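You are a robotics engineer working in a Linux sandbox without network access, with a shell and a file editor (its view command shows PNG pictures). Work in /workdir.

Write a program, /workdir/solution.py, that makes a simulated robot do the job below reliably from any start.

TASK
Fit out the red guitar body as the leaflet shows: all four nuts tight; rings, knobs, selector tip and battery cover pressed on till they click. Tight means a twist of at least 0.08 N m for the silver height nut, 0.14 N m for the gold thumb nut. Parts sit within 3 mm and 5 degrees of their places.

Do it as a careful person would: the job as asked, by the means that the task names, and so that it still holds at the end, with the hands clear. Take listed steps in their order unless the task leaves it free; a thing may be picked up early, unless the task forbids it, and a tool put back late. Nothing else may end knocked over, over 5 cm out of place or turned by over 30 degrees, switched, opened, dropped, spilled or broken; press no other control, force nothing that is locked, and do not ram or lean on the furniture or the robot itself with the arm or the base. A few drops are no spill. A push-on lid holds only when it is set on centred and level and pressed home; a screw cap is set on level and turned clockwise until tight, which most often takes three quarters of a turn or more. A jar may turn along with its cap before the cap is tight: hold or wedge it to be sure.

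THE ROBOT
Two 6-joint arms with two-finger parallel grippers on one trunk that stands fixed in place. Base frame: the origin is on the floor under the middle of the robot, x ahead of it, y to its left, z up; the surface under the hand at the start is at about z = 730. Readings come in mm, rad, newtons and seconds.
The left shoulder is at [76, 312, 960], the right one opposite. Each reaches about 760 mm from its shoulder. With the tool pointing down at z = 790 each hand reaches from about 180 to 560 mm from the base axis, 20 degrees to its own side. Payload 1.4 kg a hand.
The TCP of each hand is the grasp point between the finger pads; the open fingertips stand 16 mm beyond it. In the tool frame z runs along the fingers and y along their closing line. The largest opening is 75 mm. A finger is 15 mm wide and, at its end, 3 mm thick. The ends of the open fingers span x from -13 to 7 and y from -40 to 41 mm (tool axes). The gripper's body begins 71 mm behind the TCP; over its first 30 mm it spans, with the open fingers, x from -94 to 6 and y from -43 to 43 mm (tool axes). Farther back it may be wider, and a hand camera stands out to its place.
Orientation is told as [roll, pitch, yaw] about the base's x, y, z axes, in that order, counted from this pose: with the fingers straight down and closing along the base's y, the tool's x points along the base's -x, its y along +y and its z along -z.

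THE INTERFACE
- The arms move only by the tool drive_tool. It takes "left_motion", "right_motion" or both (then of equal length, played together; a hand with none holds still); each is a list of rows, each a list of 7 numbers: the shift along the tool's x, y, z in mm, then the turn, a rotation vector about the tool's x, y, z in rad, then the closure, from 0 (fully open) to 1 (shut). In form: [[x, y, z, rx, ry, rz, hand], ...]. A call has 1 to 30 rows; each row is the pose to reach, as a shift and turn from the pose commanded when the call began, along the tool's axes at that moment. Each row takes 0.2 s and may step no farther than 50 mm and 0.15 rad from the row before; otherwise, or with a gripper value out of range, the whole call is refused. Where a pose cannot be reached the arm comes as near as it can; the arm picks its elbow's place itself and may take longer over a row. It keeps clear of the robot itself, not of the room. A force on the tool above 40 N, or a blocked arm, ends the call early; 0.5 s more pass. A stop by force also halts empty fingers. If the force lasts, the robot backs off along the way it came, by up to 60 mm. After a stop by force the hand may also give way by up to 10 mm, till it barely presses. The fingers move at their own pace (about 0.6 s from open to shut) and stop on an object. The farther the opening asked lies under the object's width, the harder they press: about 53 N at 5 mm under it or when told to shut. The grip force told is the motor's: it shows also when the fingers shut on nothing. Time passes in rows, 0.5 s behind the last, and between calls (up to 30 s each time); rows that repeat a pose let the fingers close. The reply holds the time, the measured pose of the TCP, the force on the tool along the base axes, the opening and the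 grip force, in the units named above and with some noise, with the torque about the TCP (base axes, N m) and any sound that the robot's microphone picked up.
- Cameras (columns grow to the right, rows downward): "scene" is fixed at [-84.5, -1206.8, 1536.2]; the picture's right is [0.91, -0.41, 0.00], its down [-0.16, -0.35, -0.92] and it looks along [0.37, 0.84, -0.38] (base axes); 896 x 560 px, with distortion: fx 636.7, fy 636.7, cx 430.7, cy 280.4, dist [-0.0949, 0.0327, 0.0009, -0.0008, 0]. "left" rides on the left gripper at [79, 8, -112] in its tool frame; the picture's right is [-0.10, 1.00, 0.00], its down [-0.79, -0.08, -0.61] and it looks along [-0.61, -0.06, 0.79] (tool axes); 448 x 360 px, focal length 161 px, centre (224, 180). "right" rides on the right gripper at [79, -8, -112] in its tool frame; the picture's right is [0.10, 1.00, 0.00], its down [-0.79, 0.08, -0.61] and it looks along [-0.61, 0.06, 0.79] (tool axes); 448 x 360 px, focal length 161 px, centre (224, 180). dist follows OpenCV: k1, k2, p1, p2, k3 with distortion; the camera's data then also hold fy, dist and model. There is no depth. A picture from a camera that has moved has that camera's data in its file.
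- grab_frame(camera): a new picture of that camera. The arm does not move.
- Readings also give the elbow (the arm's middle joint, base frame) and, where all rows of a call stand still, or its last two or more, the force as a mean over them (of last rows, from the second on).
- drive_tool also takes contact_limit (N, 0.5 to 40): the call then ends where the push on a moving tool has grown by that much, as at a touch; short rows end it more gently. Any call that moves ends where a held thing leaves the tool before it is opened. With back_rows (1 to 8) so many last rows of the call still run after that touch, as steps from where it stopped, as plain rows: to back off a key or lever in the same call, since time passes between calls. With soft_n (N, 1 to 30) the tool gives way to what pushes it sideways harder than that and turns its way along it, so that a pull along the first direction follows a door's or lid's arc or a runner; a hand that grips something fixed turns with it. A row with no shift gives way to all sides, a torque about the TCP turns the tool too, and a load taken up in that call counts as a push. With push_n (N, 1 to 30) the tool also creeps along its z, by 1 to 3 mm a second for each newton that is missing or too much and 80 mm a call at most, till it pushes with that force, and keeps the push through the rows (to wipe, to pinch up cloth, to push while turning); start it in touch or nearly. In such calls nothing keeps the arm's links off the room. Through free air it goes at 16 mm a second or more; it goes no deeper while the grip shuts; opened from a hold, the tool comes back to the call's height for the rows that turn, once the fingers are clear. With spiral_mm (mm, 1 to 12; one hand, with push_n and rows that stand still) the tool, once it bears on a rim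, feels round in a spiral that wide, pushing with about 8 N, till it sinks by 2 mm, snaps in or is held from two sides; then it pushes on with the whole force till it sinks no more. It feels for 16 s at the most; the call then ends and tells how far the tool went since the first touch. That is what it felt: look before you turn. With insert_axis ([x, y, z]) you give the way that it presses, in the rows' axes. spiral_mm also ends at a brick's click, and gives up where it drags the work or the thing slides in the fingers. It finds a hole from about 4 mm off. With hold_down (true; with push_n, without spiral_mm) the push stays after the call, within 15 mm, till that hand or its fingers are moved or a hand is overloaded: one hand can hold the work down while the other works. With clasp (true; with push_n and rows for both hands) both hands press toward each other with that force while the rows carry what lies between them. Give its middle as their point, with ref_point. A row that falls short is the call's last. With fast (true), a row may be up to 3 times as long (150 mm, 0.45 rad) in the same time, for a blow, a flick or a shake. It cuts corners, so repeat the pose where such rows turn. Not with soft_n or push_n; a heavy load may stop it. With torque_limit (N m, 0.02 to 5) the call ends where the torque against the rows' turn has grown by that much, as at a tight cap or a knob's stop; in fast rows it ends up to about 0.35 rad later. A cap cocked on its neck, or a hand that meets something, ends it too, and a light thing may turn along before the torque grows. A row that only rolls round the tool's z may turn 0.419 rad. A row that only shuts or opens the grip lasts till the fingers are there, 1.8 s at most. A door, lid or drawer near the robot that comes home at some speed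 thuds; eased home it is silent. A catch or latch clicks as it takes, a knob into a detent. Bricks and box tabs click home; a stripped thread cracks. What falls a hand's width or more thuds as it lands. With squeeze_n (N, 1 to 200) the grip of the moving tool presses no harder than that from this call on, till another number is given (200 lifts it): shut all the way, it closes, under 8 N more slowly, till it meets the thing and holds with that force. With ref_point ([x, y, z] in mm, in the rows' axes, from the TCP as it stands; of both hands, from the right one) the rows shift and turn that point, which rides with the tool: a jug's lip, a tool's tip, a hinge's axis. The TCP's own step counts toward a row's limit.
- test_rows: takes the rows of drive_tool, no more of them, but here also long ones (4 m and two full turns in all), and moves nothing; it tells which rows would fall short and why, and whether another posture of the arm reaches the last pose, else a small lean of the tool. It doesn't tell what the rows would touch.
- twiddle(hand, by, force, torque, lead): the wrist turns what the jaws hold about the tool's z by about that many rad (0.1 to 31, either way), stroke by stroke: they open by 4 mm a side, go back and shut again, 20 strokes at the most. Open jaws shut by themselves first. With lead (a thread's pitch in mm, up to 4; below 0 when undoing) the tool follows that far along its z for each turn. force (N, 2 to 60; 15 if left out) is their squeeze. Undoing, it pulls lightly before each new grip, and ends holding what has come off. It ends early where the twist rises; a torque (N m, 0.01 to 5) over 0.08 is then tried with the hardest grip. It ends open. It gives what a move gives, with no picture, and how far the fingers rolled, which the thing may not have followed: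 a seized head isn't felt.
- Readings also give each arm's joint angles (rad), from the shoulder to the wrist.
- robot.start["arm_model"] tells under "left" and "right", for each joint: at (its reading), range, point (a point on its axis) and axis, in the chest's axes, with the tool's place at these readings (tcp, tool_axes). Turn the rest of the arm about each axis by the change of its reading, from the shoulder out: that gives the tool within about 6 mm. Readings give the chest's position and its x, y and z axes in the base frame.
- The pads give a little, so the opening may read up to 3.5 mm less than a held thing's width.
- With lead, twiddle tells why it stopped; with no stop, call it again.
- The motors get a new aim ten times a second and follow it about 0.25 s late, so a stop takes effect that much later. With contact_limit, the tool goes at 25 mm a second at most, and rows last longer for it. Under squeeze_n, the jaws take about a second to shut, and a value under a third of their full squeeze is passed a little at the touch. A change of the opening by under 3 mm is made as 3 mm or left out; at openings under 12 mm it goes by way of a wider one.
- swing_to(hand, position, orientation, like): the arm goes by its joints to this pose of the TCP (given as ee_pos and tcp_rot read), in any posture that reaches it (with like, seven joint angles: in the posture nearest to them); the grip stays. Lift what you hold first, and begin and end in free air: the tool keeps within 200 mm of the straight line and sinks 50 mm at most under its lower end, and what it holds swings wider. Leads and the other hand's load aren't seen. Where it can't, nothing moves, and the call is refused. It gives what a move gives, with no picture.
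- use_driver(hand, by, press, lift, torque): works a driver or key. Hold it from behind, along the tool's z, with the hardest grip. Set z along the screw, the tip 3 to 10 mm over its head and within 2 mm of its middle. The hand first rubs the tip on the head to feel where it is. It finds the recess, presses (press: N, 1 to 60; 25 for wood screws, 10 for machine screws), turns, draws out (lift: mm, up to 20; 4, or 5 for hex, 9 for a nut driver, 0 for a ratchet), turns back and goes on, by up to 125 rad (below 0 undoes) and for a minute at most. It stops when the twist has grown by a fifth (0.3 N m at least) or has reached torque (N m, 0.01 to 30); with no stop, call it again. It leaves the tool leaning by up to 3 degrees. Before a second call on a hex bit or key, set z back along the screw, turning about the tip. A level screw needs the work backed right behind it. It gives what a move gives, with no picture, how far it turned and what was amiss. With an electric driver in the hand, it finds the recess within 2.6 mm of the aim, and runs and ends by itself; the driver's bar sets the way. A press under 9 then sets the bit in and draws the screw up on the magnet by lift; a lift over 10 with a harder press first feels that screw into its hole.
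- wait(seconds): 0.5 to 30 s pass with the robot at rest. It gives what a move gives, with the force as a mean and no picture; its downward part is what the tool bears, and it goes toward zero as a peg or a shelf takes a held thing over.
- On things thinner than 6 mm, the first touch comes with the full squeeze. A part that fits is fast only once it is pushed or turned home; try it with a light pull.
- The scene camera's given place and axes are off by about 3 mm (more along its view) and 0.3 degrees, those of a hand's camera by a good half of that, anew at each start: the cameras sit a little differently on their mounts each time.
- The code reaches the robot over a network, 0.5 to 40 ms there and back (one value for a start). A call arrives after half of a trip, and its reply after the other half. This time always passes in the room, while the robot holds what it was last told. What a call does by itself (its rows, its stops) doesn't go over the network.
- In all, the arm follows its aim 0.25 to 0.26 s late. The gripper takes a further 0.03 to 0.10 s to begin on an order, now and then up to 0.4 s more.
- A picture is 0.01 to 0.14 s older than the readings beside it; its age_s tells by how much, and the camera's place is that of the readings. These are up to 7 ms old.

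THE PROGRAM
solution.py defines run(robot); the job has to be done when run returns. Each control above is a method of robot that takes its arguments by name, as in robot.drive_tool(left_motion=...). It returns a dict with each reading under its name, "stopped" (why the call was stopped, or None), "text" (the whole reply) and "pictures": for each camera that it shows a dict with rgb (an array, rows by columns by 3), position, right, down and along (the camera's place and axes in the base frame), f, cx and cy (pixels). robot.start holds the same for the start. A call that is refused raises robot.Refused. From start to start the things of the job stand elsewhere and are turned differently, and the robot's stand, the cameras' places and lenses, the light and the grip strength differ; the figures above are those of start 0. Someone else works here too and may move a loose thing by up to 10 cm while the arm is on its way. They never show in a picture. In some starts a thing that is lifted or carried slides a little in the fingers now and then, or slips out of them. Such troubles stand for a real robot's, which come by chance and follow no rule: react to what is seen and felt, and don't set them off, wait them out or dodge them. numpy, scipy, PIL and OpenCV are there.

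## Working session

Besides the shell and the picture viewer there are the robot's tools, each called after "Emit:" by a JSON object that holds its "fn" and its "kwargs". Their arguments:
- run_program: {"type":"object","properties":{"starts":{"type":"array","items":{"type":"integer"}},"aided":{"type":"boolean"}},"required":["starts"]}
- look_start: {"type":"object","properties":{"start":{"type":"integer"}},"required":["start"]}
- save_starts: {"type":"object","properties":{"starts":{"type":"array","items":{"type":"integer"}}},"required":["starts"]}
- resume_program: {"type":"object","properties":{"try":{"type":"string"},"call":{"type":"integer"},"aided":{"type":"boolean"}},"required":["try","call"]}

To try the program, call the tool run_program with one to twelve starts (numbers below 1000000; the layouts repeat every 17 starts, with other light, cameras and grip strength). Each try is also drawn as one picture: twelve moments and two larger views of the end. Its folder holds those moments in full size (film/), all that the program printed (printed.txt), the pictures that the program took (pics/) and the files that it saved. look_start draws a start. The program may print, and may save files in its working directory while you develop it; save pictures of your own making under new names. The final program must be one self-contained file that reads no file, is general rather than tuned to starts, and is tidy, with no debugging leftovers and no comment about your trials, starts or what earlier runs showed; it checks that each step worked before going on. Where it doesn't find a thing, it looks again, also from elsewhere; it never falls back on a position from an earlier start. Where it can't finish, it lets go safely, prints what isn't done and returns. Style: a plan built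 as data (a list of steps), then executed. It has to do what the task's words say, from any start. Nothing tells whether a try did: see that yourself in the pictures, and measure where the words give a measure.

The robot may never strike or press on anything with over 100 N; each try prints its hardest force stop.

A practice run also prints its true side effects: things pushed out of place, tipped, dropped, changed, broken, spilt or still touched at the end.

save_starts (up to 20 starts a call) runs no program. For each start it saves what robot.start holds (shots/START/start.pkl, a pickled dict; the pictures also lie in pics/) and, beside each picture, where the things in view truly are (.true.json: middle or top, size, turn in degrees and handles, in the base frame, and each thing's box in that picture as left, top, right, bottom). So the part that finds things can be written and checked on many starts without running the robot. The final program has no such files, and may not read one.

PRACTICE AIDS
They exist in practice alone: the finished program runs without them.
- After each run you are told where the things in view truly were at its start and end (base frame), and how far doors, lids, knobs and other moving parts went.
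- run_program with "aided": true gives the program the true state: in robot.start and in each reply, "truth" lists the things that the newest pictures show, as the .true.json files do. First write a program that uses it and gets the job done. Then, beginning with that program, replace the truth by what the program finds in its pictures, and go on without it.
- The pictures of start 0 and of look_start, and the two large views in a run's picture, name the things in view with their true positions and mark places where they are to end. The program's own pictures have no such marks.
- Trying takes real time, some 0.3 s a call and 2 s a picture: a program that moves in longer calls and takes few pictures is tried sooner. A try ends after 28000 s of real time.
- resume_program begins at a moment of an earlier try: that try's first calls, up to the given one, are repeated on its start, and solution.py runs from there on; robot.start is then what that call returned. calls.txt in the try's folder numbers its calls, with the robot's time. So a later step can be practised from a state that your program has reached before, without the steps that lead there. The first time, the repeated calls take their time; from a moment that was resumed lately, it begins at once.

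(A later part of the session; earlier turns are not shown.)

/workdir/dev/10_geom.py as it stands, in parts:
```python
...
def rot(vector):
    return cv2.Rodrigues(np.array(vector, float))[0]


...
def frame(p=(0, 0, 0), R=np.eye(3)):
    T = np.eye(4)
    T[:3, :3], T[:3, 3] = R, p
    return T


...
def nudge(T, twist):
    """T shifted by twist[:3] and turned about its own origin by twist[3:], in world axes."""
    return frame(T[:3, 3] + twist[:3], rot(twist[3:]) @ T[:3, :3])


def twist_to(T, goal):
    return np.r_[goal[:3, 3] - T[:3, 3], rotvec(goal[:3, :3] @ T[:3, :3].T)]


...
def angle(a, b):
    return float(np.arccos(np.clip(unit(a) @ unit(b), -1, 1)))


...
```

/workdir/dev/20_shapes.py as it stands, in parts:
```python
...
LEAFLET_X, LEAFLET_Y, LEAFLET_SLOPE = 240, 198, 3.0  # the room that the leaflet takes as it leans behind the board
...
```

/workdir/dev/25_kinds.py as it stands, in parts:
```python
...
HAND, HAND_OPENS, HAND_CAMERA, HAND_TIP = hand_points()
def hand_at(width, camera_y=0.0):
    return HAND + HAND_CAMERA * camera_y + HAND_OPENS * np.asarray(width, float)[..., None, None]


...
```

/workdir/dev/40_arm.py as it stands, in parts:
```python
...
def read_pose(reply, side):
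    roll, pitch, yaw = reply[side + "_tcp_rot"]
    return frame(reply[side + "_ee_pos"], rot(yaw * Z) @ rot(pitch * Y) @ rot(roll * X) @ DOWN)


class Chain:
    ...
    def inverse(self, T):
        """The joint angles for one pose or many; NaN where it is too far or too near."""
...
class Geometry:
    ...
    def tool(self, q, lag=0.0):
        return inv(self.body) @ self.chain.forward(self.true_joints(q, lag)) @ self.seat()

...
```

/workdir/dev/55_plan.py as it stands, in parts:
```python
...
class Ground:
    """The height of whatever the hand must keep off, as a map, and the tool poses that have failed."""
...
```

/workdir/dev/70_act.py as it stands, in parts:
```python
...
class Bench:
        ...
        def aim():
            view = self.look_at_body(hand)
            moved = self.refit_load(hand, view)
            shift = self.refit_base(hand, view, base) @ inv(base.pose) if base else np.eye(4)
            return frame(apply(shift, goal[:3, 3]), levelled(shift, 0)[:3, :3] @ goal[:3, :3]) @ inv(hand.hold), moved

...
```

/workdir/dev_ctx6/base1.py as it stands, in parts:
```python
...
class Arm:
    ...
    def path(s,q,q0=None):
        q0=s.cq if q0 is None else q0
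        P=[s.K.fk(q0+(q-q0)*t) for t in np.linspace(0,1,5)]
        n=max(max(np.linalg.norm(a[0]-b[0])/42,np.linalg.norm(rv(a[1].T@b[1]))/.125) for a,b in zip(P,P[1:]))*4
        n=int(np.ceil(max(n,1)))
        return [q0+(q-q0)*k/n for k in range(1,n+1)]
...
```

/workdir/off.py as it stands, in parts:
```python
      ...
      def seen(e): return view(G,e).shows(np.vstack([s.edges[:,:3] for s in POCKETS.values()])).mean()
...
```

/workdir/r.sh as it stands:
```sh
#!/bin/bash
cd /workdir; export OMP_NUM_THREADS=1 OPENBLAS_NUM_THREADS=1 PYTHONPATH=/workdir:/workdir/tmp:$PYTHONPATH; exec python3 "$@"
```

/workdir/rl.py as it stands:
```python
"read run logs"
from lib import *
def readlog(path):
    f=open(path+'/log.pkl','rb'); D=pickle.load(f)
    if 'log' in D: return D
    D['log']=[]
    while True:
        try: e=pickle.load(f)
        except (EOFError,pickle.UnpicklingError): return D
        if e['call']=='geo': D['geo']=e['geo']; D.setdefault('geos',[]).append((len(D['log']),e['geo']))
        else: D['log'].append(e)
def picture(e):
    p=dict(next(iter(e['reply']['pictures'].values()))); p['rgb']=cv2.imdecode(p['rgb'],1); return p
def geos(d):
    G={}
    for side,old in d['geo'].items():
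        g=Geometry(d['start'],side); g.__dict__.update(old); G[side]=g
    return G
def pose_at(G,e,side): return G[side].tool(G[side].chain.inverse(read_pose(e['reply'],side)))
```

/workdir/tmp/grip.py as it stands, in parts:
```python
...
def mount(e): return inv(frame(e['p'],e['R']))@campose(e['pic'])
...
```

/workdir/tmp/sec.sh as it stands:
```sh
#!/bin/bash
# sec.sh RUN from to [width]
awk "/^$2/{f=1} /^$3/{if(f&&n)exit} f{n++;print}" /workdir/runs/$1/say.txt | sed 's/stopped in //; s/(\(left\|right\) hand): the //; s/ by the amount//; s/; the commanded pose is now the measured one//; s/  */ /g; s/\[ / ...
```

```bash
cd /workdir && cat > tmp/calls.py <<'E'
"calls.py RUN a b [names]: calls with tool pose in the guitar frame"
from rl import *
d=readlog('/workdir/runs/'+sys.argv[1]); a,b=int(sys.argv[2]),int(sys.argv[3]); G=geos(d); n=0
for at,e in enumerate(d['log']):
    if e['call']!='note': n=e['n']
    if not a<=n<=b: continue
    if e.get('tag')=='say' and not e['text'].startswith(('    load','    base')): print('      ',e['text'][:110])
    if e['call']=='note': continue
    r=e['reply']
    if e['call']=='grab_frame':
        print(n,'pic',*['%s %s y%d T%s'%(t['name'][-8:],[int(x) for x in t['centre']],t['yaw'],t.get('tilt')) for t in r.get('truth') or [] if any(k in t['name'] for k in sys.argv[4:])]); continue
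    s=e['args'].get('hand') or ('left' if 'left_motion' in e['args'] else 'right'); g=G[s]; g.__dict__.update(next((x for x in d['geos'] if x[0]>at),d['geos'][-1])[1][s])
    T=g.tool(g.chain.inverse(read_pose(r,s)))
    print(n,e['call'][:5],s[0],len(e['args'].get(s+'_motion',[])),T[:3,3].round(1),'tilt %.0f'%np.degrees(angle(T[:3,2],-Z)),'F',r[s+'_ft_force'],'w',r[s+'_width'],r['stopped'] or '')
E
./r.sh tmp/calls.py 028_start99 158 186 body "black guitar"
```

```text
158 drive l 15 [45.9 -2.8 36.5] tilt 36 F [6.0, -8.1, -2.4] w 37.1 
159 drive l 15 [46.4 -3.5 42.8] tilt 36 F [0.3, -0.1, -1.1] w 37.1 
160 drive l 14 [49.2 -0.7 44.7] tilt 36 F [4.3, -4.7, -0.4] w 37.1 
161 drive l 8 [46.2 -3.2 26.3] tilt 36 F [1.1, -0.9, 1.6] w 37.1 
         dab 1 aim [0. 0.] top 15.1 landed [-0.1  0.   8.2] now [-0.1  0.   8.2]
162 drive l 11 [46.8 -3.8 20.3] tilt 36 F [1.5, -1.8, -0.6] w 37.1 
         sink left 1.0 z 20.6 F [1.5, -1.8, -0.6] w 37.1
163 drive l 1 [47.6 -3.4 20.4] tilt 37 F [2.5, -2.5, 0.5] w 41.9 
164 drive l 1 [48.  -3.5 20.5] tilt 37 F [-1.8, 2.9, -0.7] w 56.0 
165 drive l 8 [49.2 -0.6 71.8] tilt 37 F [-0.4, 1.5, -3.4] w 56.0 
166 pic r pickup [467, -104, 777] y90 T0 tar body [467, -58, 773] y-90 T0
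         inspect 0.80 n 135 like 0.82 off [-0.4  0.6  0.   0.1  0.3  0.1] true [47.4  0.9 -1. ] yaw 90.0 T 0
       ring t 325 call 166 real 243 cpu 32
167 drive l 18 [-418.2  130.5   77.2] tilt 18 F [0.1, 0.3, 3.3] w 75.1 
168 swing l 0 [-419.1  130.6   77.6] tilt 18 F [0.2, 0.5, 0.7] w 75.1 
169 pic r pickup [467, -104, 777] y90 T0
         seen [1.47] [0.78] [-372.2  142.3  -32. ] T0 err [-0.5  0.4  0. ] trueT 0
           plan 10.5 take 3.1 onward 3.6 stops 48
170 drive l 9 [-381.4  142.1   29.3] tilt 22 F [-5.4, -0.2, 0.0] w 70.0 
171 swing l 0 [-381.4  141.9   29.4] tilt 22 F [-2.3, -0.8, -0.6] w 70.0 
172 pic r pickup [467, -104, 777] y90 T0
         seen [1.44, 1.36] [0.78, 0.83] [-372.1  142.4  -32. ] T0 err [-0.4  0.5  0. ] trueT 0
173 drive l 16 [-383.5  152.6   11.7] tilt 24 F [-8.1, 0.1, 0.1] w 70.0 
174 drive l 15 [-383.7  148.8    7.3] tilt 23 F [3.8, -0.3, 0.2] w 70.0 
175 drive l 14 [-386.1  146.3    7.4] tilt 23 F [-10.4, -0.1, -0.2] w 70.0 
176 drive l 14 [-384.3  145.1    4.5] tilt 23 F [3.7, -0.3, -0.3] w 70.0 
177 drive l 14 [-384.7  146.8  -17.5] tilt 23 F [-1.9, -1.1, -0.9] w 70.0 
         left tilt 23 final True opening 70 miss [-1.3  0.8 -0.7]
178 drive l 1 [-384.5  146.5  -17.6] tilt 23 F [-7.9, 0.1, 0.7] w 50.8 
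         width 50.8 of 52.0
179 drive l 7 [-384.9  146.4   17.5] tilt 22 F [-0.6, 0.3, -3.2] w 50.8 
180 pic r pickup [467, -104, 777] y90 T0
         fitting at tilt 22 lift 0.8
181 drive l 15 [-46.2  -3.7  43.6] tilt 21 F [-3.7, 2.2, -1.3] w 50.8 
182 swing l 0 [-45.8  -3.9  43.4] tilt 21 F [-2.0, 1.0, -0.5] w 50.8 
183 pic r pickup [462, -116, 777] y90 T0 tar body [463, -71, 773] y-90 T0
           wider 0.15 0.36 [ 5.1 -4.4 -0.9]
184 drive l 14 [-40.1   1.4  38.7] tilt 22 F [1.6, -0.6, 0.0] w 50.8 
185 pic r pickup [462, -116, 777] y90 T0 tar body [463, -71, 773] y-90 T0
           wider 0.20 0.37 [ 5.  -3.9 -1.3]
186 drive l 14 [-39.    6.9  38.8] tilt 23 F [1.9, -0.1, -0.2] w 50.8 
```

```bash
cd /workdir && cat > tmp/moved.py <<'E'
"moved.py RUN..: things whose true place changed with no hand near"
from rl import *
for run in sys.argv[1:]:
    d=readlog('/workdir/runs/'+run); last={}; path=[]; out=[]
    for e in d['log']:
        if e['call']=='note': continue
        r=e['reply']
        for s in ('left','right'):
            if s+'_ee_pos' in r and (s+'_motion' in e['args']): path.append((e['n'],*r[s+'_ee_pos']))
        if e['call']!='grab_frame': continue
        P=np.array(path); now={}
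        for t in r.get('truth') or []: now.setdefault(t['name'],[]).append(np.array(t['centre']))
        for name,cs in now.items():
            two=any(k in name for k in ('nut','knob','ring'))
            if 'leaflet' in name or 'lead' in name: continue
            old=last.setdefault(name,[])
            for c in cs:
                if old:
                    i=int(np.argmin([np.linalg.norm(c-o[0]) for o in old])); o,n=old[i]; m=np.linalg.norm(c-o)
                    if m>4 and two and len(old)<2: old.append((c,e['n'])); continue
                    if m>4:
                        W=P[(P[:,0]>=n-3)&(P[:,0]<=e['n'])]
                        near=min(np.linalg.norm(W[:,1:]-q[0],axis=1).min() for q in old) if len(W) else 999
                        if near>(70 if 'body' not in name else 0): out.append('%s #%d-%d %s->%s near %.0f;'%(name,n,e['n'],o.astype(int),c.astype(int),near))
                    old[i]=(c,e['n'])
                else: old.append((c,e['n']))
    print(run,*out[:5],len(out))
E
./r.sh tmp/moved.py $(ls runs | grep "^028\|^023\|^025\|^021") | cut -c1-420; cat tmp/cap.log
```

```text
021_start51 gold thumb nut #545-547 [351 221 748]->[401 236 748] near 79; gold thumb nut #547-549 [351 221 748]->[401 236 748] near 82; gold thumb nut #549-551 [351 221 748]->[401 236 748] near 77; gold thumb nut #762-762 [556 121 800]->[471 118 835] near 95; gold thumb nut #764-764 [556 121 800]->[473 124 819] near 87; 1032
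021_start63 black power plug #59-59 [ 640 -279  736]->[ 682 -279  736] near 166; purple jack plug #567-567 [640 272 736]->[682 272 736] near 113; purple jack plug #567-569 [682 272 736]->[640 272 736] near 136; gold thumb nut #1217-1217 [505 122 800]->[430 122 842] near 94; gold thumb nut #1219-1219 [505 122 800]->[424 121 816] near 87; 428
023_start64 silver height nut #357-359 [502 123 784]->[428 121 809] near 89; silver height nut #359-368 [502 123 784]->[428 123 789] near 81; silver height nut #368-372 [502 123 784]->[428 123 789] near 81; silver height nut #372-390 [502 123 784]->[428 123 789] near 75; silver height nut #390-417 [502 123 784]->[428 123 788] near 74; 951
023_start71 silver height nut #418-418 [552  74 784]->[478  72 836] near 98; silver height nut #421-421 [552  74 784]->[478  73 815] near 86; silver height nut #430-430 [552  74 784]->[481  73 814] near 77; silver height nut #441-441 [552  74 784]->[478  74 789] near 75; silver height nut #443-443 [552  74 784]->[478  74 789] near 90; 697
023_start75 purple jack plug #39-39 [740 272 736]->[782 272 736] near 230; purple jack plug #39-42 [782 272 736]->[740 272 736] near 202; purple jack plug #42-42 [740 272 736]->[782 272 736] near 170; purple jack plug #42-56 [782 272 736]->[740 272 736] near 202; black power plug #65-68 [ 740 -280  736]->[ 782 -280  736] near 350; 2036
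025_start92 purple jack plug #42-42 [740 272 736]->[782 272 736] near 181; purple jack plug #42-56 [782 272 736]->[740 272 736] near 210; black power plug #68-68 [ 740 -279  736]->[ 782 -279  736] near 358; black power plug #68-80 [ 782 -279  736]->[ 740 -279  736] near 365; black power plug #80-80 [ 740 -279  736]->[ 782 -279  736] near 357; 42
025_start94 silver height nut #280-280 [503 123 784]->[432 124 836] near 96; silver height nut #282-282 [503 123 784]->[429 124 812] near 84; silver height nut #291-291 [503 123 784]->[429 123 789] near 76; silver height nut #295-295 [503 123 784]->[429 123 789] near 90; silver height nut #329-329 [503 123 784]->[429 123 788] near 80; 7
028_start101 black power plug #86-86 [ 640 -380  736]->[ 682 -380  736] near 167; purple jack plug #93-93 [640 172 736]->[682 172 736] near 182; purple jack plug #93-96 [682 172 736]->[640 172 736] near 219; purple jack plug #96-96 [640 172 736]->[682 172 736] near 222; purple jack plug #96-101 [682 172 736]->[640 172 736] near 251; 185
028_start109 black power plug #80-80 [ 740 -279  736]->[ 782 -279  736] near 352; black power plug #80-83 [ 782 -279  736]->[ 740 -279  736] near 251; black power plug #83-83 [ 740 -279  736]->[ 782 -279  736] near 228; black power plug #83-86 [ 782 -279  736]->[ 740 -279  736] near 199; black power plug #86-86 [ 740 -279  736]->[ 782 -279  736] near 168; 305
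028_start111 black guitar pickup #95-100 [436 425 755]->[373 430 755] near 72; cream pickup ring #217-217 [466  72 782]->[459  -8 809] near 89; cream pickup ring #219-219 [466  72 782]->[464  -5 803] near 84; cream pickup ring #240-240 [466  72 782]->[465  -4 782] near 345; cream pickup ring #240-244 [465  -4 782]->[466  72 782] near 271; 167
028_start85 purple jack plug #39-39 [690 272 736]->[732 272 736] near 240; purple jack plug #39-42 [732 272 736]->[690 272 736] near 203; purple jack plug #42-42 [690 272 736]->[732 272 736] near 178; purple jack plug #42-45 [732 272 736]->[690 272 736] near 203; black power plug #83-83 [ 690 -279  736]->[ 732 -279  736] near 241; 95
028_start86 cream pickup ring #257-257 [566 -28 782]->[ 456 -237  746] near 216; cream pickup ring #261-261 [566 -28 782]->[ 456 -237  746] near 186; cream pickup ring #264-264 [566 -28 782]->[ 456 -237  746] near 232; cream pickup ring #269-269 [566 -28 782]->[ 456 -237  782] near 234; cream pickup ring #272-272 [566 -28 782]->[ 570 -108  833] near 102; 979
028_start87 purple jack plug #39-39 [740 322 736]->[782 322 736] near 244; purple jack plug #39-42 [782 322 736]->[740 322 736] near 205; purple jack plug #42-42 [740 322 736]->[782 322 736] near 174; purple jack plug #42-45 [782 322 736]->[740 322 736] near 205; purple jack plug #56-56 [740 322 736]->[782 322 736] near 374; 516
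028_start88 black power plug #86-86 [ 689 -279  736]->[ 732 -280  736] near 163; cream pickup ring #260-260 [516  22 782]->[ 407 -185  746] near 205; cream pickup ring #264-264 [516  22 782]->[ 407 -185  746] near 183; cream pickup ring #277-277 [516  22 782]->[522 -56 831] near 98; cream pickup ring #280-280 [516  22 782]->[516 -54 804] near 82; 189
028_start90 black power plug #83-83 [ 690 -279  736]->[ 732 -279  736] near 231; black power plug #83-86 [ 732 -279  736]->[ 690 -279  736] near 193; black power plug #86-86 [ 690 -279  736]->[ 732 -279  736] near 165; cream pickup ring #303-305 [ 397 -168  746]->[516  21 802] near 242; cream pickup ring #305-318 [ 397 -168  746]->[515  22 800] near 236; 254
028_start91 cream pickup ring #258-258 [ 391 -213  746]->[509 -36 812] near 225; cream pickup ring #260-260 [ 391 -213  746]->[514 -29 804] near 230; cream pickup ring #279-279 [ 391 -213  746]->[516 -28 783] near 224; cream pickup ring #282-282 [ 391 -213  746]->[516 -28 783] near 276; cream pickup ring #286-286 [ 391 -213  746]->[516 -28 783] near 222; 348
028_start95 cream pickup ring #273-273 [566 -78 782]->[ 462 -287  746] near 209; cream pickup ring #278-278 [566 -78 782]->[ 462 -287  746] near 186; cream pickup ring #281-281 [566 -78 782]->[ 462 -287  746] near 229; cream pickup ring #286-286 [566 -78 782]->[ 464 -286  782] near 233; cream pickup ring #289-289 [566 -78 782]->[ 570 -159  831] near 102; 207
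028_start97 cream pickup ring #253-255 [466  22 782]->[466 -54 804] near 95; cream pickup ring #255-277 [466  22 782]->[465 -54 782] near 84; cream pickup ring #277-277 [465 -54 782]->[465  22 782] near 180; cream pickup ring #277-282 [465  22 782]->[465 -54 782] near 201; cream pickup ring #282-282 [465 -54 782]->[465  22 782] near 212; 215
028_start99 black power plug #79-79 [ 640 -330  736]->[ 682 -330  736] near 355; black power plug #79-82 [ 682 -330  736]->[ 640 -330  736] near 242; black power plug #82-82 [ 640 -330  736]->[ 682 -330  736] near 221; black power plug #82-85 [ 682 -330  736]->[ 640 -330  736] near 187; black power plug #85-85 [ 640 -330  736]->[ 682 -330  736] near 164; 207
```

```bash
cd /workdir && cat > tmp/moved.py <<'E'
"moved.py RUN..: things that were seen at a new place on the bench before any hand had been near it"
from rl import *
for run in sys.argv[1:]:
    d=readlog('/workdir/runs/'+run); seen={}; path=[(0,0,0,0)]; out=[]
    for e in d['log']:
        if e['call']=='note': continue
        r=e['reply']
        for s in ('left','right'):
            if s+'_ee_pos' in r and (s+'_motion' in e['args']) and r[s+'_ee_pos'][2]<815: path.append((e['n'],*r[s+'_ee_pos']))
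        if e['call']!='grab_frame': continue
        P=np.array(path)
        for t in r.get('truth') or []:
            name,c=t['name'],np.array(t['centre'])
            if 'plug' in name or 'lea' in name: continue
            old=seen.setdefault(name,[]); two=any(k in name for k in ('nut','knob','ring'))
            if all(np.linalg.norm(c-o)>5 for o in old):
                if len(old)>two and (c[2]<765 and np.linalg.norm(P[:,1:3]-c[:2],axis=1).min()>45 or 'body' in name): out.append('%s #%d %s->%s;'%(name,e['n'],min(old,key=lambda o:np.linalg.norm(o-c)).astype(int),c.astype(int)))
                old.append(c)
    print(run,*out[:4],len(out))
E
./r.sh tmp/moved.py $(ls runs | grep "^028\|^023\|^025\|^021") | cut -c1-320; cat tmp/cap.log
```

```text
021_start51 blue preamp battery #1753 [ 486 -418  750]->[591 -15   8]; 1
021_start63 0
023_start64 0
023_start71 black guitar pickup #1441 [366  -9 755]->[360  61 755]; 1
023_start75 black guitar pickup #3060 [554 408 755]->[559 407 755]; cream pickup ring #3060 [630 412 746]->[635 411 746]; 2
025_start92 silver height nut #96 [420 304 746]->[508 289 746]; 1
025_start94 0
028_start101 0
028_start109 blue preamp battery #719 [ 421 -239  750]->[ 487 -226  750]; 1
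028_start111 black guitar pickup #100 [436 425 755]->[373 430 755]; 1
028_start85 black battery cover #486 [ 628 -414  751]->[ 572 -340  751]; 1
028_start86 0
028_start87 0
028_start88 silver guitar pickup #96 [495 287 755]->[433 314 755]; 1
028_start90 0
028_start91 0
028_start95 0
028_start97 silver control plate #358 [ 437 -341  758]->[ 519 -332  758]; 1
028_start99 gold tailpiece #183 [445 148 748]->[441 140 748]; silver control plate #183 [ 374 -318  758]->[ 370 -326  758]; cream pickup ring #183 [496 319 746]->[493 311 746]; gold thumb nut #183 [573 161 748]->[569 153 748]; 12
```

```bash
cd /workdir && cat > tmp/clear.py <<'E'
"clear.py RUN..: calls whose commanded rows come near the leaflet"
from rl import *
G0=Ground([])
for run in sys.argv[1:]:
    d=readlog('/workdir/runs/'+run); G=geos(d); aim={s:read_pose(d['start'],s) for s in G}; out=[]
    for e in d['log']:
        if e['call'] not in('drive_tool','swing_to'): continue
        s=e['args'].get('hand') or ('left' if 'left_motion' in e['args'] else 'right'); g=G[s]
        if e['call']=='swing_to': aim[s]=read_pose(e['reply'],s); continue
        rows=np.array(e['args'][s+'_motion']); Ts=[aim[s]@frame(r[:3],rot(r[3:6])) for r in rows]; path=[aim[s]]+Ts; aim[s]=Ts[-1]
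        if np.linalg.norm(rows[-1,:3])<60: continue
        path=[nudge(a,t*twist_to(a,b)) for a,b in zip(path,path[1:]) for t in (0,.33,.67)]
        T=np.array([g.tool(g.chain.inverse(P)) for P in path]); T=T[np.isfinite(T).all((1,2))]
        if not len(T): continue
        pts=hand_at(75*(1-rows[0,6]),g.mount[1,3])@T[:,:3,:3].transpose(0,2,1)+T[:,None,:3,3]
        inside=np.minimum(np.minimum(LEAFLET_X-abs(pts[...,0]),pts[...,1]-LEAFLET_Y-pts[...,2]/LEAFLET_SLOPE),300-pts[...,2])
        i,j=np.unravel_index(inside.argmax(),inside.shape)
        if inside.max()>0: out.append('#%d %.0f at %s hand %s row %d/%d;'%(e['n'],inside.max(),pts[i,j].round(),HAND[j],i/3,len(rows)))
    print(run,*out)
E
./r.sh tmp/clear.py $(ls runs | grep "^028\|^023") | cut -c1-520; ./r.sh tmp/pv.py 028_start99 "ring" -240 230 0 200 6; cat tmp/cap.log
```

```text
023_start64
023_start71
023_start75
028_start101
028_start109
028_start111
028_start85
028_start86
028_start87
028_start88
028_start90
028_start91
028_start95
028_start97
028_start99
```

View /workdir/start0/pics/000_scene.png

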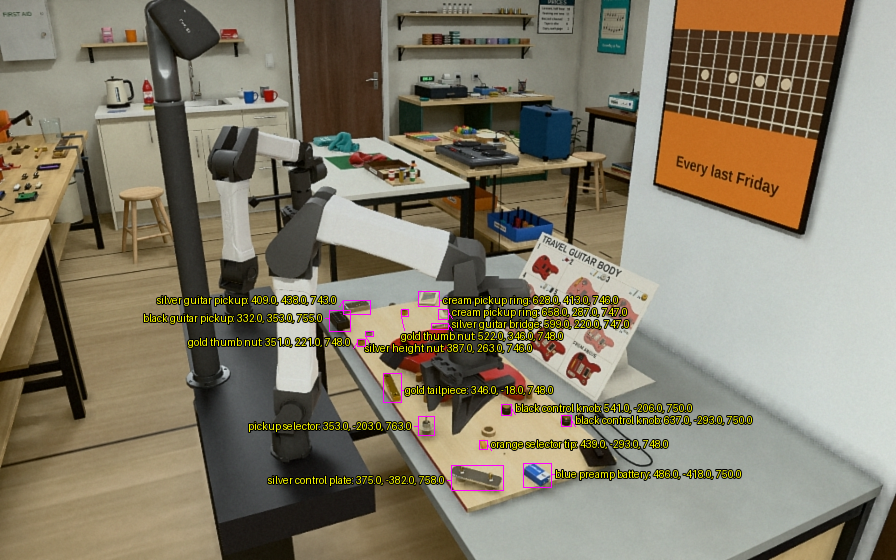

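```bash
cd /workdir && cat > tmp/rows.py <<'E'
"rows.py RUN n: commanded rows of a call in the guitar frame"
from rl import *
d=readlog('/workdir/runs/'+sys.argv[1]); G=geos(d); aim={s:read_pose(d['start'],s) for s in G}
for e in d['log']:
    if e['call'] not in('drive_tool','swing_to'): continue
    s=e['args'].get('hand') or ('left' if 'left_motion' in e['args'] else 'right'); g=G[s]
    if e['call']=='swing_to': aim[s]=read_pose(e['reply'],s); continue
    rows=np.array(e['args'][s+'_motion']); Ts=[aim[s]@frame(r[:3],rot(r[3:6])) for r in rows]; path=[aim[s]]+Ts; aim[s]=Ts[-1]
    if e['n']==int(sys.argv[2]):
        for P in path:
            q=g.chain.inverse(P); T=g.tool(q); print(T[:3,3].round(),'tilt %.0f'%np.degrees(angle(T[:3,2],-Z)),'x',T[:3,0],q)
        print(e['reply']['text'][:900]); break
    t0=e['reply']['t']
print(t0)
E
./r.sh tmp/rows.py 028_start99 181 | cut -c1-200; cat tmp/cap.log tmp/label.log
```

```text
[-382.  153.   43.] tilt 25 x [ 0.56 -0.72 -0.42] [-0.02  1.2   0.61  1.02  1.76  0.59]
[-382.  153.   63.] tilt 25 x [ 0.56 -0.71 -0.42] [-0.02  1.18  0.56  1.08  1.76  0.59]
[-355.  151.   76.] tilt 25 x [ 0.53 -0.74 -0.42] [0.03 1.18 0.51 1.14 1.76 0.59]
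[-316.  146.   76.] tilt 24 x [ 0.48 -0.78 -0.41] [0.1  1.18 0.52 1.14 1.76 0.6 ]
[-277.  138.   75.] tilt 24 x [ 0.42 -0.81 -0.41] [0.17 1.15 0.58 1.12 1.76 0.6 ]
[-238.  127.   75.] tilt 24 x [ 0.37 -0.84 -0.4 ] [0.24 1.12 0.63 1.1  1.76 0.61]
[-201.  113.   75.] tilt 24 x [ 0.31 -0.86 -0.4 ] [0.31 1.09 0.68 1.08 1.76 0.61]
[-165.   96.   75.] tilt 23 x [ 0.25 -0.88 -0.4 ] [0.38 1.07 0.72 1.06 1.76 0.62]
[-130.   76.   75.] tilt 23 x [ 0.19 -0.9  -0.39] [0.45 1.04 0.77 1.05 1.76 0.62]
[-97.  54.  75.] tilt 23 x [ 0.13 -0.91 -0.39] [0.53 1.02 0.81 1.03 1.76 0.63]
[-66.  30.  74.] tilt 23 x [ 0.06 -0.92 -0.39] [0.6  1.   0.86 1.02 1.75 0.63]
[-37.   3.  73.] tilt 23 x [-0.   -0.92 -0.38] [0.67 0.98 0.9  1.   1.75 0.63]
[-37.   3.  54.] tilt 23 x [-0.   -0.92 -0.38] [0.67 0.99 0.96 0.93 1.75 0.63]
[-37.   3.  54.] tilt 23 x [-0.   -0.92 -0.38] [0.67 0.99 0.96 0.93 1.75 0.63]
[-37.   3.  54.] tilt 23 x [-0.   -0.92 -0.38] [0.67 0.99 0.96 0.93 1.75 0.63]
[-37.   3.  54.] tilt 23 x [-0.   -0.92 -0.38] [0.67 0.99 0.96 0.93 1.75 0.63]
t: 367.4
left_ee_pos: [460.8, -14.9, 819.1]
left_tcp_rot: [0.021, -0.292, -0.035]
left_ft_force: [-3.7, 2.2, -1.3]
left_mean force: [2.22, 1.15, -0.18]
left_wrist_torque: [0.1, -0.01, -0.04]
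left_width: 50.8
left_finger_force: 57.8
left_joint angles: [0.679, 0.997, 0.0, 0.974, 0.948, 1.761, 0.625]
left_elbow: [247.9, 147.9, 1103.0]
right_ee_pos: [239.7, -462.1, 986.5]
right_tcp_rot: [0.004, 0.008, -0.753]
right_ft_force: [-0.2, -0.5, 0.3]
right_mean force: [0.46, -0.33, -0.12]
right_wrist_torque: [-0.03, -0.03, 0.0]
right_width: 75.1
right_finger_force: 0.1
right_joint angles: [-0.738, 0.059, 0.0, 1.74, 1.351, 1.567, 0.012]
right_elbow: [85.9, -324.2, 1224.0]
left joints allow a turn about the tool's z of: [2.793, -1.396]
chest position: [0.1, -0.1, 960.0]
chest axes: [[1.0, 0.0, 0.0], [0.0, 1.0, 0.0], [0.0, 0.0, 1.0]]
363.6
FAILED ring
The guitar is fitted out.
028_start85 46
028_start85 146 low 1; 028_start88 158 low 6; 028_start91 207 low 0; 028_start97 161 low 0; 028_start86 290 low 12; 028_start109 215 low 1; 028_start87 164 low 0; 028_start90 123 low 0; 028_start95 116 low 1; 028_start99 66 low 49; 028_start101 109 low 0; 028_start111 99 low 0; 
```

```bash
cd /workdir && tmp/sec.sh 028_start90 "^ring t" "^battery t" 130 | head -64; echo; tmp/sec.sh 028_start109 "^silver pickup t" "^battery t" 130 | grep -v "plan \|width\|load 0\|base 0" | head -100
```

```text
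ring t 332 call 175 real 241 cpu 35
 seen [1.15] [0.79] [-300.3 162.5 -32. ] T0 err [-0.6 0.6 -1. ] trueT 1
 plan 20.0 take 4.1 onward 7.2 stops 32
 seen [1.08, 0.98] [0.79, 0.76] [-300.9 162.9 -32. ] T0 err [-1.3 1. -1. ] trueT 1
 left tilt 45 final True opening 70 miss [0.3 0.7 -1.8]
 width 50.7 of 52.0
 load 0.75 value -0.11 gain -0.06 moved 1.1 err [-0.1 2.1 -1.7] trueT 1
 fitting at tilt 45 lift 0.0
 load 0.70 value -0.18 gain 0.17 moved 0.2 err [-0.9 -0.8 0.4] trueT 1
 base 0.68 [-28.8 0.7 -1.3]
 load 0.69 value 0.12 gain 0.01 moved 0.4 err [-0.8 -0.4 0.7] trueT 1
 base 0.65 [-28.6 0.8 -1.6]
 dab 0 aim [0. 0.] top 11.6 landed [0.5 1.2 12.7] now [0.1 -1.7 3.9]
 sink left 2.9 z 19.6 F [-0.7, -0.5, 0.9] w 50.7
 sink left 3.4 z 20.1 F [-2.6, 0.5, 5.1] w 50.7
 sink left 3.8 z 20.5 F [-5.5, 4.4, 7.3] w 50.7
 sink left 3.7 z 20.5 F [-3.0, 1.9, 9.9] w 50.7
 load 0.72 value 0.06 gain 0.01 moved 0.2 err [0.1 -0.9 0.4] trueT 1
 base 0.73 [-28.7 1.6 -1.4]
 dab 1 aim [0. 0.] top 11.6 landed [0.5 0.8 14.4] now [0.4 1.4 14.4]
 load 0.70 value 0.10 gain 0.11 moved 0.4 err [0.1 -1.1 0.9] trueT 0
 base 0.72 [-28.7 1. -1. ]
 dab 2 aim [-0.2 -0.5] top 13.6 landed [-0.1 -0.5 12.2] now [0.9 -2.4 4.7]
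 sink left 2.8 z 20.1 F [-1.4, 1.8, 0.4] w 50.7
 sink left 3.6 z 20.9 F [-5.2, 3.8, 4.7] w 50.7
 sink left 3.8 z 21.1 F [-3.2, 2.4, 7.1] w 50.7
 sink left 4.2 z 21.5 F [-2.7, 0.7, 10.1] w 50.7
 load 0.73 value 0.01 gain 0.01 moved 0.3 err [-0.4 -0.7 0.8] trueT 1
 base 0.70 [-28.6 1.1 -1.1]
 dab 3 aim [-0.2 -0.5] top 13.6 landed [0.5 -1.2 12.7] now [0.9 -2.7 4.6]
 sink left 2.7 z 19.8 F [0.0, -0.5, 1.1] w 50.7
 sink left 3.6 z 20.8 F [-3.2, 2.1, 5.8] w 50.7
 sink left 3.6 z 20.8 F [-5.5, 4.7, 6.9] w 50.7
 sink left 4.2 z 21.3 F [-4.0, 3.9, 8.8] w 50.7
 load 0.73 value -0.02 gain 0.01 moved 0.3 err [0.2 -0.6 0.7] trueT 1
 base 0.70 [-28.8 1. -1.3]
 dab 4 aim [-0.2 -0.5] top 13.6 landed [0.3 -0.8 11.8] now [1.2 -2.4 4.4]
 sink left 2.6 z 19.6 F [0.9, -1.2, 1.2] w 50.7
 sink left 3.5 z 20.5 F [-3.2, 3.1, 4.9] w 50.7
 sink left 4.0 z 20.9 F [-2.4, 2.2, 7.4] w 50.7
 sink left 4.4 z 21.3 F [-4.2, 3.0, 10.1] w 50.7
 TROUBLE the ring did not go in | 
 load 0.71 value -0.17 gain 0.13 moved 0.9 err [-0.6 -1.1 -0.3] trueT 1
 put at [162. -120. -36.] tilt 46 slant -0 lift 0.1 miss [0.1 -0.2 0.7]
 seen [1.44] [0.85] [-432.9 89.8 -36.5] T16 err [-0.2 0.9 -1.5] trueT 17
 plan 20.3 take 4.3 onward 7.4 stops 28
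 seen [1.4, 1.25] [0.85, 0.85] [-432.5 89.2 -35.3] T17 err [0.1 0.3 -0.3] trueT 17
 left tilt 32 final False opening 24 miss [-0.2 0.1 1.9]
 width 4.8 of 6.2
 load 0.68 value 0.34 gain -0.00 moved 0.8 err [0.1 1.6 -0.5] trueT 15
 put at [-336. -48. -36.] tilt 30 slant -0 lift 0.0 miss [-0.7 1.4 1.1]
 seen [1.41] [0.83] [-337.8 -49.6 -32. ] T0 err [-0.2 0.5 0. ] trueT 0
 plan 9.9 take 2.0 onward 7.4 stops 0
 seen [1.41, 1.35] [0.83, 0.8] [-338. -49.7 -32. ] T0 err [-0.3 0.4 0. ] trueT 0
 left tilt 23 final True opening 70 miss [-0.4 -0.6 -0.3]
 width 50.7 of 52.0
 load 0.65 value 0.49 gain 0.00 moved 0.9 err [-0.4 0.4 -0.5] trueT 0
 fitting at tilt 22 lift 0.0
 load 0.72 value 0.42 gain 0.01 moved 0.8 err [-0.1 -0.4 1.3] trueT 2
 base 0.74 [-28.7 0.7 -1.2]
 load 0.77 value 0.92 gain 0.01 moved 0.5 err [-0.8 0.8 1.2] trueT 1
 base 0.76 [-28.5 1.3 -1.5]
 dab 0 aim [0. 0.] top 11.6 landed [-0.5 -0.3 5.8] now [-0.4 0.3 4.2]
 sink left 3.2 z 21.6 F [-2.5, 1.5, 0.7] w 50.7

silver pickup t 134 call 89 real 110 cpu 17
 seen [0.03] [0.67] [-452.4 -103.4 -29.3] T90 err [0.2 0.7 -0.3] trueT 90
 seen [-0.77, -0.18] [0.23, 0.27] [-457.7 -82.9 -29.3] T90 err [-5. 21.2 -0.3] trueT 90
 seen [-0.16] [0.41] [-467.9 -81.4 -29.3] T90 err [-15.2 22.7 -0.3] trueT 90
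 seen [-0.36] [0.33] [-446.9 -148.6 -29.7] T91 err [5.7 -44.5 -0.7] trueT 90
 seen [-0.37] [0.3] [-451.8 -115.5 8.2] T97 err [0.8 -11.4 37.2] trueT 90
 seen [-0.1] [0.68] [-452.7 -103.5 -29.3] T90 err [-0. 0.6 -0.3] trueT 90
 seen [-0.13] [0.66] [-453.9 -100.4 -29.3] T90 err [-1.2 3.7 -0.3] trueT 90
 TROUBLE no way was found to take the silver pickup | 
 searching for the silver pickup
 seen [0.1] [0.77] [-450.6 -103.4 -29.3] T90 err [2. 0.7 -0.3] trueT 90
 seen [0.09, -0.01] [0.77, 0.75] [-450.6 -103.6 -29.3] T90 err [2. 0.5 -0.3] trueT 90
 left tilt 23 final False opening 75 miss [0.9 -0.1 -1.4]
 put at [-246. -90. -36.] tilt 59 slant 9 lift 0.0 miss [0.1 -0.8 0.2]
 seen [1.03] [0.71] [-244.2 -94.5 -23. ] T0 err [0.5 -0.4 0. ] trueT 0
 seen [1.0, 0.75] [0.71, 0.58] [-244.5 -94.7 -23. ] T0 err [0.2 -0.6 0. ] trueT 0
 left tilt 30 final True opening 56 miss [-0.8 2.3 0.6]
 fitting at tilt 29 lift 0.0
 dab 0 aim [0. 0.] top 14.0 landed [0.7 -1.1 12. ] now [0.8 -1.1 1.9]
 sink left 0.0 z 21.6 F [-3.7, 2.9, 0.1] w 37.1
 inspect 0.79 n 134 like 0.84 off [-0.7 0.6 -1.2 0.9 1.2 0.2] true [-29.6 -1.1 -1. ] yaw 90.0 T 0
black pickup t 409 call 227 real 317 cpu 48
 seen [1.53] [0.84] [-414.7 -12.1 -23. ] T0 err [-0. -0. 0.] trueT 0
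 seen [1.52, 0.8] [0.84, 0.82] [-414.7 -12.4 -23. ] T0 err [-0. -0.3 0. ] trueT 0
 left tilt 45 final True opening 56 miss [-0.2 0.7 -1. ]
 fitting at tilt 65 lift 0.0
 dab 0 aim [0. 0.] top 14.0 landed [-0.9 -2.3 11.6] now [0. -1.9 11.4]
 dab 1 aim [0. 0.] top 14.0 landed [-1.9 -2.3 11.9] now [-1.3 -2.7 12.2]
 dab 2 aim [0. 0.] top 14.0 landed [-1.5 -1.1 11.7] now [-0.1 -1. 11.8]
 dab 3 aim [0.2 0. ] top 14.0 landed [-1.2 -2.4 12.3] now [-0.5 -2.5 12.5]
 dab 4 aim [0.2 0. ] top 14.0 landed [-1.9 -2.8 12.1] now [-0.9 -2.3 12. ]
 dab 5 aim [0.2 0. ] top 14.0 landed [-0.5 -1.2 12. ] now [0.2 -1.1 11.7]
 dab 6 aim [0.2 0.2] top 14.0 landed [-1.4 -1.7 12.2] now [-0.6 -1.8 12.3]
 dab 7 aim [0.2 0.2] top 14.0 landed [-0.9 -0.9 11.4] now [1.2 -0.2 6.7]
 sink left -0.1 z 24.4 F [2.4, -1.2, -1.5] w 37.1
 inspect 0.63 n 116 like 0.23 off [-0.3 0.6 -0.5 -0.6 -0.4 -0. ] true [46.4 -0.1 -1. ] yaw 90.0 T 0
ring t 661 call 324 real 454 cpu 58
 seen [1.46] [0.75] [-418.8 64. -32. ] T0 err [-0.1 0.1 0. ] trueT 0
 seen [1.47, 1.32] [0.75, 0.77] [-418.9 64. -32. ] T0 err [-0.2 0.1 0. ] trueT 0
 left tilt 30 final False opening 28 miss [-0.1 0.9 0.2]
 put at [-246. -78. -36.] tilt 30 slant -0 lift 0.1 miss [0.2 1.6 1.3]
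 seen [1.19] [0.72] [-296. 135.3 -32. ] T0 err [-0.3 0.4 -1. ] trueT 1
 seen [0.0, 0.0] [0.0, 0.0] [-305.7 151.4 192. ] T0 err [-10. 16.5 223. ] trueT 1
 seen [0.0] [0.0] [-301. 152.9 192. ] T0 err [-5.3 18. 223. ] trueT 1
 seen [1.36] [0.71] [-295.7 135.3 -32. ] T0 err [-0.1 0.4 -1. ] trueT 1
 seen [0.0, 0.0] [0.42, 0.0] [-291.4 133.8 155.1] T0 err [4.3 -1.1 186.1] trueT 1
 seen [0.0] [0.0] [-294.6 163.2 161.9] T0 err [1.1 28.3 192.9] trueT 1
 seen [0.0] [0.28] [-287.1 120.5 162. ] T0 err [8.6 -14.4 193. ] trueT 1
 seen [1.41] [0.76] [-245. -77.5 -32.6] T5 err [-0.4 -0.4 -0.6] trueT 0
 seen [-0.34, -0.49] [0.16, 0.2] [-237.9 -107.2 15.1] T89 err [6.7 -30.1 47.1] trueT 0
 seen [-0.24] [0.26] [-248.2 -67.9 13.9] T54 err [-3.5 9.2 45.9] trueT 0
 seen [0.43] [0.49] [-251.1 -84.2 -25.7] T10 err [-6.5 -7.1 6.3] trueT 0
 seen [-0.13, 0.11] [0.5, 0.47] [-254.9 -88.4 -32. ] T0 err [-10.3 -11.3 0. ] trueT 0
 seen [0.06] [0.46] [-256.1 -89.6 -32. ] T0 err [-11.5 -12.5 0. ] trueT 0
 seen [-0.45] [0.16] [-199.8 -65.2 -9. ] T89 err [44.8 11.9 23. ] trueT 0
 TROUBLE no way was found to take the ring | 
 seen [1.54] [0.81] [-296. 135.4 -32. ] T0 err [-0.3 0.5 -1. ] trueT 1
 seen [0.0, 0.0] [0.77, 0.0] [-283.2 140.5 162. ] T0 err [12.4 5.6 193. ] trueT 1
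 seen [0.0] [0.0] [-269.5 132.8 162. ] T0 err [26.2 -2.1 193. ] trueT 1
 seen [-0.88] [0.2] [-193.6 -68.9 -11. ] T0 err [51.1 8.2 21. ] trueT 0
 seen [-0.91] [0.23] [-184.2 -78.7 1.3] T0 err [60.4 -1.6 33.3] trueT 0
 seen [-0.28] [0.41] [-236. -69.5 -8.3] T13 err [8.7 7.6 23.7] trueT 0
 seen [0.55] [0.54] [-244.7 -79. -24. ] T0 err [-0.1 -1.9 8. ] trueT 0
 seen [-0.06, -0.07] [0.3, 0.35] [-249.2 -76.2 -32. ] T0 err [-4.5 0.9 0. ] trueT 0
 seen [-0.04] [0.3] [-249.3 -74.8 -32. ] T0 err [-4.6 2.3 0. ] trueT 0
 seen [1.46] [0.79] [-244.5 -77.3 -32. ] T0 err [0.1 -0.2 0. ] trueT 0
 seen [0.59, 0.46] [0.5, 0.63] [-247.9 -80.9 -32. ] T0 err [-3.2 -3.8 0. ] trueT 0
 left tilt 30 final True opening 70 miss [-0.5 0.2 -0.1]
 fitting at tilt 27 lift 0.0
 dab 0 aim [0. 0.] top 11.6 landed [-0.2 0.1 11.3] now [0.1 0.6 11. ]
 dab 1 aim [0.2 -0.8] top 11.6 landed [0.9 -0.3 11. ] now [1.9 -0.3 10.3]
 dab 2 aim [0. 1.2] top 11.6 landed [-1. 0.5 11.5] now [0. 0.3 11.2]
 dab 3 aim [-0.2 -1.2] top 11.6 landed [-0.8 -2.9 11.6] now [0.2 -3. 11.3]
 dab 4 aim [-0.2 -1.2] top 11.6 landed [0. -0.9 12.1] now [0.1 -0.6 12.1]
 dab 5 aim [0.5 1.5] top 12.1 landed [0.6 2.3 12.6] now [1.2 2.4 12.5]
 dab 6 aim [0.5 1. ] top 12.5 landed [-0.2 0.1 12.8] now [-0.2 0.7 12.2]
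 dab 7 aim [1. 1.] top 12.5 landed [0.9 1.5 13.2] now [1.8 0.7 12.7]
 dab 8 aim [-1. -1.2] top 12.7 landed [-1. -1.6 12.5] now [-0.4 -2.7 5.6]
 sink left 3.2 z 20.6 F [-0.7, 0.4, 1.0] w 50.7
 sink left 3.3 z 20.6 F [2.6, -2.6, 6.2] w 50.7
 sink left 3.2 z 20.6 F [-3.1, 0.9, 6.7] w 50.7
 sink left 3.2 z 20.6 F [-7.5, 4.0, 8.4] w 50.7
 press 12 z 20.9 F [0.7, -0.9, 10.9] w 50.7
 press 18 z 20.8 F [2.2, -2.0, 15.1] w 50.7
 heard: snap | stops so far: 1 | row 8 (left hand)
ring t 1083 call 509 real 848 cpu 111
 seen [-0.65] [0.27] [-280.2 231. -44. ] T0 err [15.5 96.1 -13. ] trueT 1
 seen [0.0] [0.0] [-287.8 144.1 117. ] T0 err [7.8 9.2 148. ] trueT 1
 seen [0.0] [0.13] [-304.5 126.4 117. ] T0 err [-8.9 -8.5 148. ] trueT 1
 seen [-0.32] [0.11] [-274.6 152. -24. ] T0 err [21. 17.1 7. ] trueT 1
 seen [-0.2] [0.39] [-267.2 157.3 -24. ] T0 err [28.5 22.4 7. ] trueT 1
 TROUBLE no way was found to take the ring | 
 seen [-0.44] [0.16] [-236.6 142.6 115.7] T0 err [59. 7.7 146.7] trueT 1
 seen [-0.68] [0.14] [-238.5 129.5 117. ] T0 err [57.1 -5.4 148. ] trueT 1
 seen [0.0] [0.36] [-290.5 120.9 117. ] T0 err [5.2 -14. 148. ] trueT 1
 seen [-0.61] [0.06] [-279.3 147.2 117. ] T0 err [16.3 12.3 148. ] trueT 1
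 seen [-0.42] [0.28] [-281.4 106.6 112.8] T0 err [14.3 -28.3 143.8] trueT 1
 seen [0.0] [0.0] [-323.3 162.3 117. ] T0 err [-27.7 27.4 148. ] trueT 1
 TROUBLE no way was found to take the ring | 
 seen [-0.62] [0.22] [-274.4 159.6 -24. ] T0 err [21.3 24.7 7. ] trueT 1
```

```bash
cd /workdir && for r in 85 87 91; do echo "== $r"; tmp/sec.sh 028_start$r "^battery cover t" "^selector tip t" 150 | grep -v "plan \|width\|load 0\|base 0\|seen" | head -62; done
```

```text
== 85
battery cover t 916 call 469 real 719 cpu 107
 right tilt 30 final False opening 51 miss [-0.6 -0.6 -1.5]
 TROUBLE the battery cover did not lie between the fingers as planned | 
 right tilt 7 final False opening 29 miss [-0.3 -0.2 -1.3]
 put at [180. -108. -36.] tilt 8 slant 0 lift 0.0 miss [-0.2 -0.4 0.4]
 left tilt 38 final True opening 51 miss [-0.3 0.3 -0.7]
 fitting at tilt 38 lift 0.0
 dab 0 aim [-4.5 -0. ] top 4.0 landed [-4.1 0.5 5.4] now [-3.5 1.7 5.5]
 dab 1 aim [0. 0.] top 5.5 landed [0.5 1. 3.6] now [1.1 1.5 3.2]
 dab 2 aim [-0.2 -0.5] top 5.5 landed [-0.7 -1.5 4.8] now [-0.5 -1. 5. ]
 dab 3 aim [-0.2 0. ] top 5.5 landed [0.9 0.6 3.5] now [1.2 1.5 3.5]
 dab 4 aim [-0.5 0. ] top 5.5 landed [0.3 0.8 4. ] now [0.5 1.5 3.8]
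 dab 5 aim [-0.5 -0.2] top 5.5 landed [0.5 0.8 3.9] now [0.8 1.7 3.8]
 dab 6 aim [-0.8 -0.2] top 5.5 landed [0. 0.6 3.7] now [0.7 1.3 3.6]
 dab 7 aim [0.5 -1. ] top 5.5 landed [0.7 0.3 4. ] now [0.7 1.4 3.9]
 dab 8 aim [0.5 -1.2] top 5.5 landed [-0.1 -2.1 4.6] now [0.3 -2. 4.7]
 dab 9 aim [-1.2 0. ] top 5.5 landed [-0.3 0.8 3.2] now [-0. 1.2 3.4]
 dab 10 aim [-1.2 -0.2] top 5.5 landed [-1.2 0.1 4.4] now [0.5 1.3 2.5]
 sink left 1.7 z 25.6 F [6.3, -2.6, 0.8] w 30.8
 sink left 2.2 z 26.1 F [-3.8, 0.9, 4.9] w 30.8
 sink left 2.6 z 26.5 F [-6.4, 2.2, 6.5] w 30.8
 sink left 2.8 z 26.7 F [-8.8, 2.1, 8.6] w 30.8
 press 12 z 27.3 F [-2.2, 0.3, 11.6] w 30.8
 inspect 0.78 n 146 like 0.88 off [0.6 1.6 2. 0.2 -0. -0.2] true [-89.6 86.9 6. ] yaw -89.0 T 0
 poke at [-85.8 91.3 16. ] left tilt 39
 press 12 z 35.2 F [1.2, -1.3, 10.0] w 0.0
 felt 0.2
 inspect 0.78 n 166 like 1.05 off [1.9 2.3 1.9 0.3 0.2 -0.4] true [-89.6 87.9 6. ] yaw -89.0 T 0
 inspect 0.71 n 307 like 0.94 off [1.3 1.6 2.6 0.1 0.8 -0.1] true [-89.6 87.9 6. ] yaw -89.0 T 0
 inspect 0.63 n 450 like 0.87 off [1. 1.1 2.9 -0.4 1.4 0.6] true [-89.6 87.9 6. ] yaw -89.0 T 0
 poke at [-57.6 82. 6.4] left tilt 39
 press 12 z 24.0 F [-2.3, 0.6, 9.3] w 0.0
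 felt -0.6
 inspect 0.81 n 156 like 0.78 off [0.8 1.9 1.7 0.2 0.2 1. ] true [-89.6 87.9 6. ] yaw -88.0 T 0
 poke at [-116.3 88.2 5.9] left tilt 39
 press 12 z 23.3 F [2.1, -0.3, 10.9] w 0.0
 felt -0.7
 inspect 0.70 n 144 like 0.44 off [0.9 0.8 2.4 -0. 0.8 -1.9] true [-89.6 86.9 6. ] yaw -92.0 T 0
== 87
battery cover t 1808 call 886 real 1252 cpu 132
 right tilt 7 final False opening 29 miss [0.1 1.4 0.7]
 put at [174. -114. -36.] tilt 7 slant 0 lift 0.0 miss [-0. 1. 0.8]
 left tilt 38 final True opening 51 miss [0.3 -0.6 -0.1]
 fitting at tilt 37 lift 0.0
 dab 0 aim [-4.5 0. ] top 4.0 landed [-4.6 -0.9 4.7] now [-4.8 -0.3 4.6]
 dab 1 aim [0. 0.] top 4.6 landed [0.4 -0.6 4.2] now [1.2 1.6 2.3]
 dab 2 aim [-0.2 0.5] top 4.6 landed [-0.4 -0.1 3.1] now [0.4 1. 2.1]
 sink left 1.4 z 25.9 F [-4.2, 1.8, 0.6] w 30.8
 press 12 z 27.4 F [-7.2, 2.8, 10.7] w 30.8
 inspect 0.78 n 145 like 0.50 off [0.5 1.8 2.3 0.1 -0.1 -0.6] true [-88.7 87.9 6. ] yaw 90.0 T 0
 inspect 0.69 n 291 like 0.60 off [0.6 0.8 2.9 -0.4 0.2 -0.5] true [-88.7 87.9 6. ] yaw 90.0 T 0
 inspect 0.69 n 436 like 0.70 off [0.8 0.4 3.1 -0.6 1. -0. ] true [-88.7 87.9 6. ] yaw 90.0 T 0
 poke at [-85.5 90.2 17.1] left tilt 49
 felt -1.4
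 inspect 0.73 n 158 like 0.43 off [0.5 1.7 2.2 0.1 0.4 -0.2] true [-88.7 87.9 6. ] yaw 90.0 T 0
 poke at [-62.5 90.9 6.1] left tilt 49
 press 12 z 21.5 F [-6.4, 0.5, 10.3] w 0.0
 felt -1.1
 inspect 0.67 n 200 like 0.56 off [0.9 1.4 1. 0. 0.4 -0.5] true [-89.7 87.9 6. ] yaw 89.0 T 0
 poke at [-116.3 88.4 5.2] left tilt 39
 press 12 z 22.1 F [-0.1, 0.7, 9.3] w 0.0
 felt -1.2
 inspect 0.64 n 152 like 0.41 off [0.8 1. 2.5 -0.3 1.3 -0.8] true [-88.7 87.9 6. ] yaw 88.0 T 0
== 91
battery cover t 1854 call 881 real 1417 cpu 295
 right tilt 45 final True opening 51 miss [-0.3 0.4 -0.9]
 fitting at tilt 45 lift 0.0
 dab 0 aim [-4.5 -0. ] top 4.0 landed [-1.8 -0.8 1.1] now [-2.9 -0.6 1.1]
 dab 1 aim [0.2 0. ] top 1.1 landed [-0.6 -0.1 1. ] now [-1.4 -0.1 0.7]
 dab 2 aim [0.5 0.2] top 1.1 landed [0.4 -0.3 1.1] now [0.1 0.1 0.9]
 dab 3 aim [0.2 1. ] top 1.1 landed [-0.4 0.8 1.1] now [-0.8 0.7 1.4]
 dab 4 aim [0.5 -1.2] top 1.4 landed [-1.4 -1.1 1.7] now [-1.3 -0.2 0.8]
 dab 5 aim [1. 0.8] top 1.4 landed [0.7 0.4 1.4] now [0.2 0.9 1.6]
 dab 6 aim [0.5 -1.5] top 1.6 landed [1.7 -0.6 3.7] now [1.9 -0.4 3.8]
 dab 7 aim [0.2 -1.8] top 3.6 landed [0.4 -1.9 3.5] now [-2.9 -1. 0.9]
 sink left 0.0 z 22.3 F [-5.8, -4.5, 3.1] w 30.8
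 press 12 z 22.8 F [1.5, 1.4, 10.9] w 30.8
 inspect 0.65 n 150 like 0.76 off [-0.2 1.2 1.8 3.6 0.1 -0.3] true [-86.6 88.9 6. ] yaw -91.0 T 0
 poke at [-86.6 90.3 15.9] left tilt 39
 press 12 z 33.9 F [1.7, -0.5, 10.2] w 0.0
 felt 1.8
 inspect 0.55 n 164 like 0.57 off [0.2 1.5 1.4 0.3 -0.4 -1.6] true [-86.6 88.9 6. ] yaw -91.0 T 0
 poke at [-60.4 90.3 5.7] left tilt 39
 press 12 z 22.6 F [2.4, -0.7, 9.3] w 0.0
 felt 1.5
 inspect 0.68 n 164 like 1.03 off [0.5 1.4 0.8 0.5 0. -2.6] true [-86.6 88.9 6. ] yaw -93.0 T 0
 poke at [-116.7 89.4 4.9] left tilt 39
 press 12 z 22.2 F [3.8, -2.3, 9.5] w 0.0
 felt 1.6
 inspect 0.50 n 144 like 0.47 off [0.1 0.7 1.5 -0.1 -0.1 -1.9] true [-86.6 88.9 6. ] yaw -91.0 T 0
```

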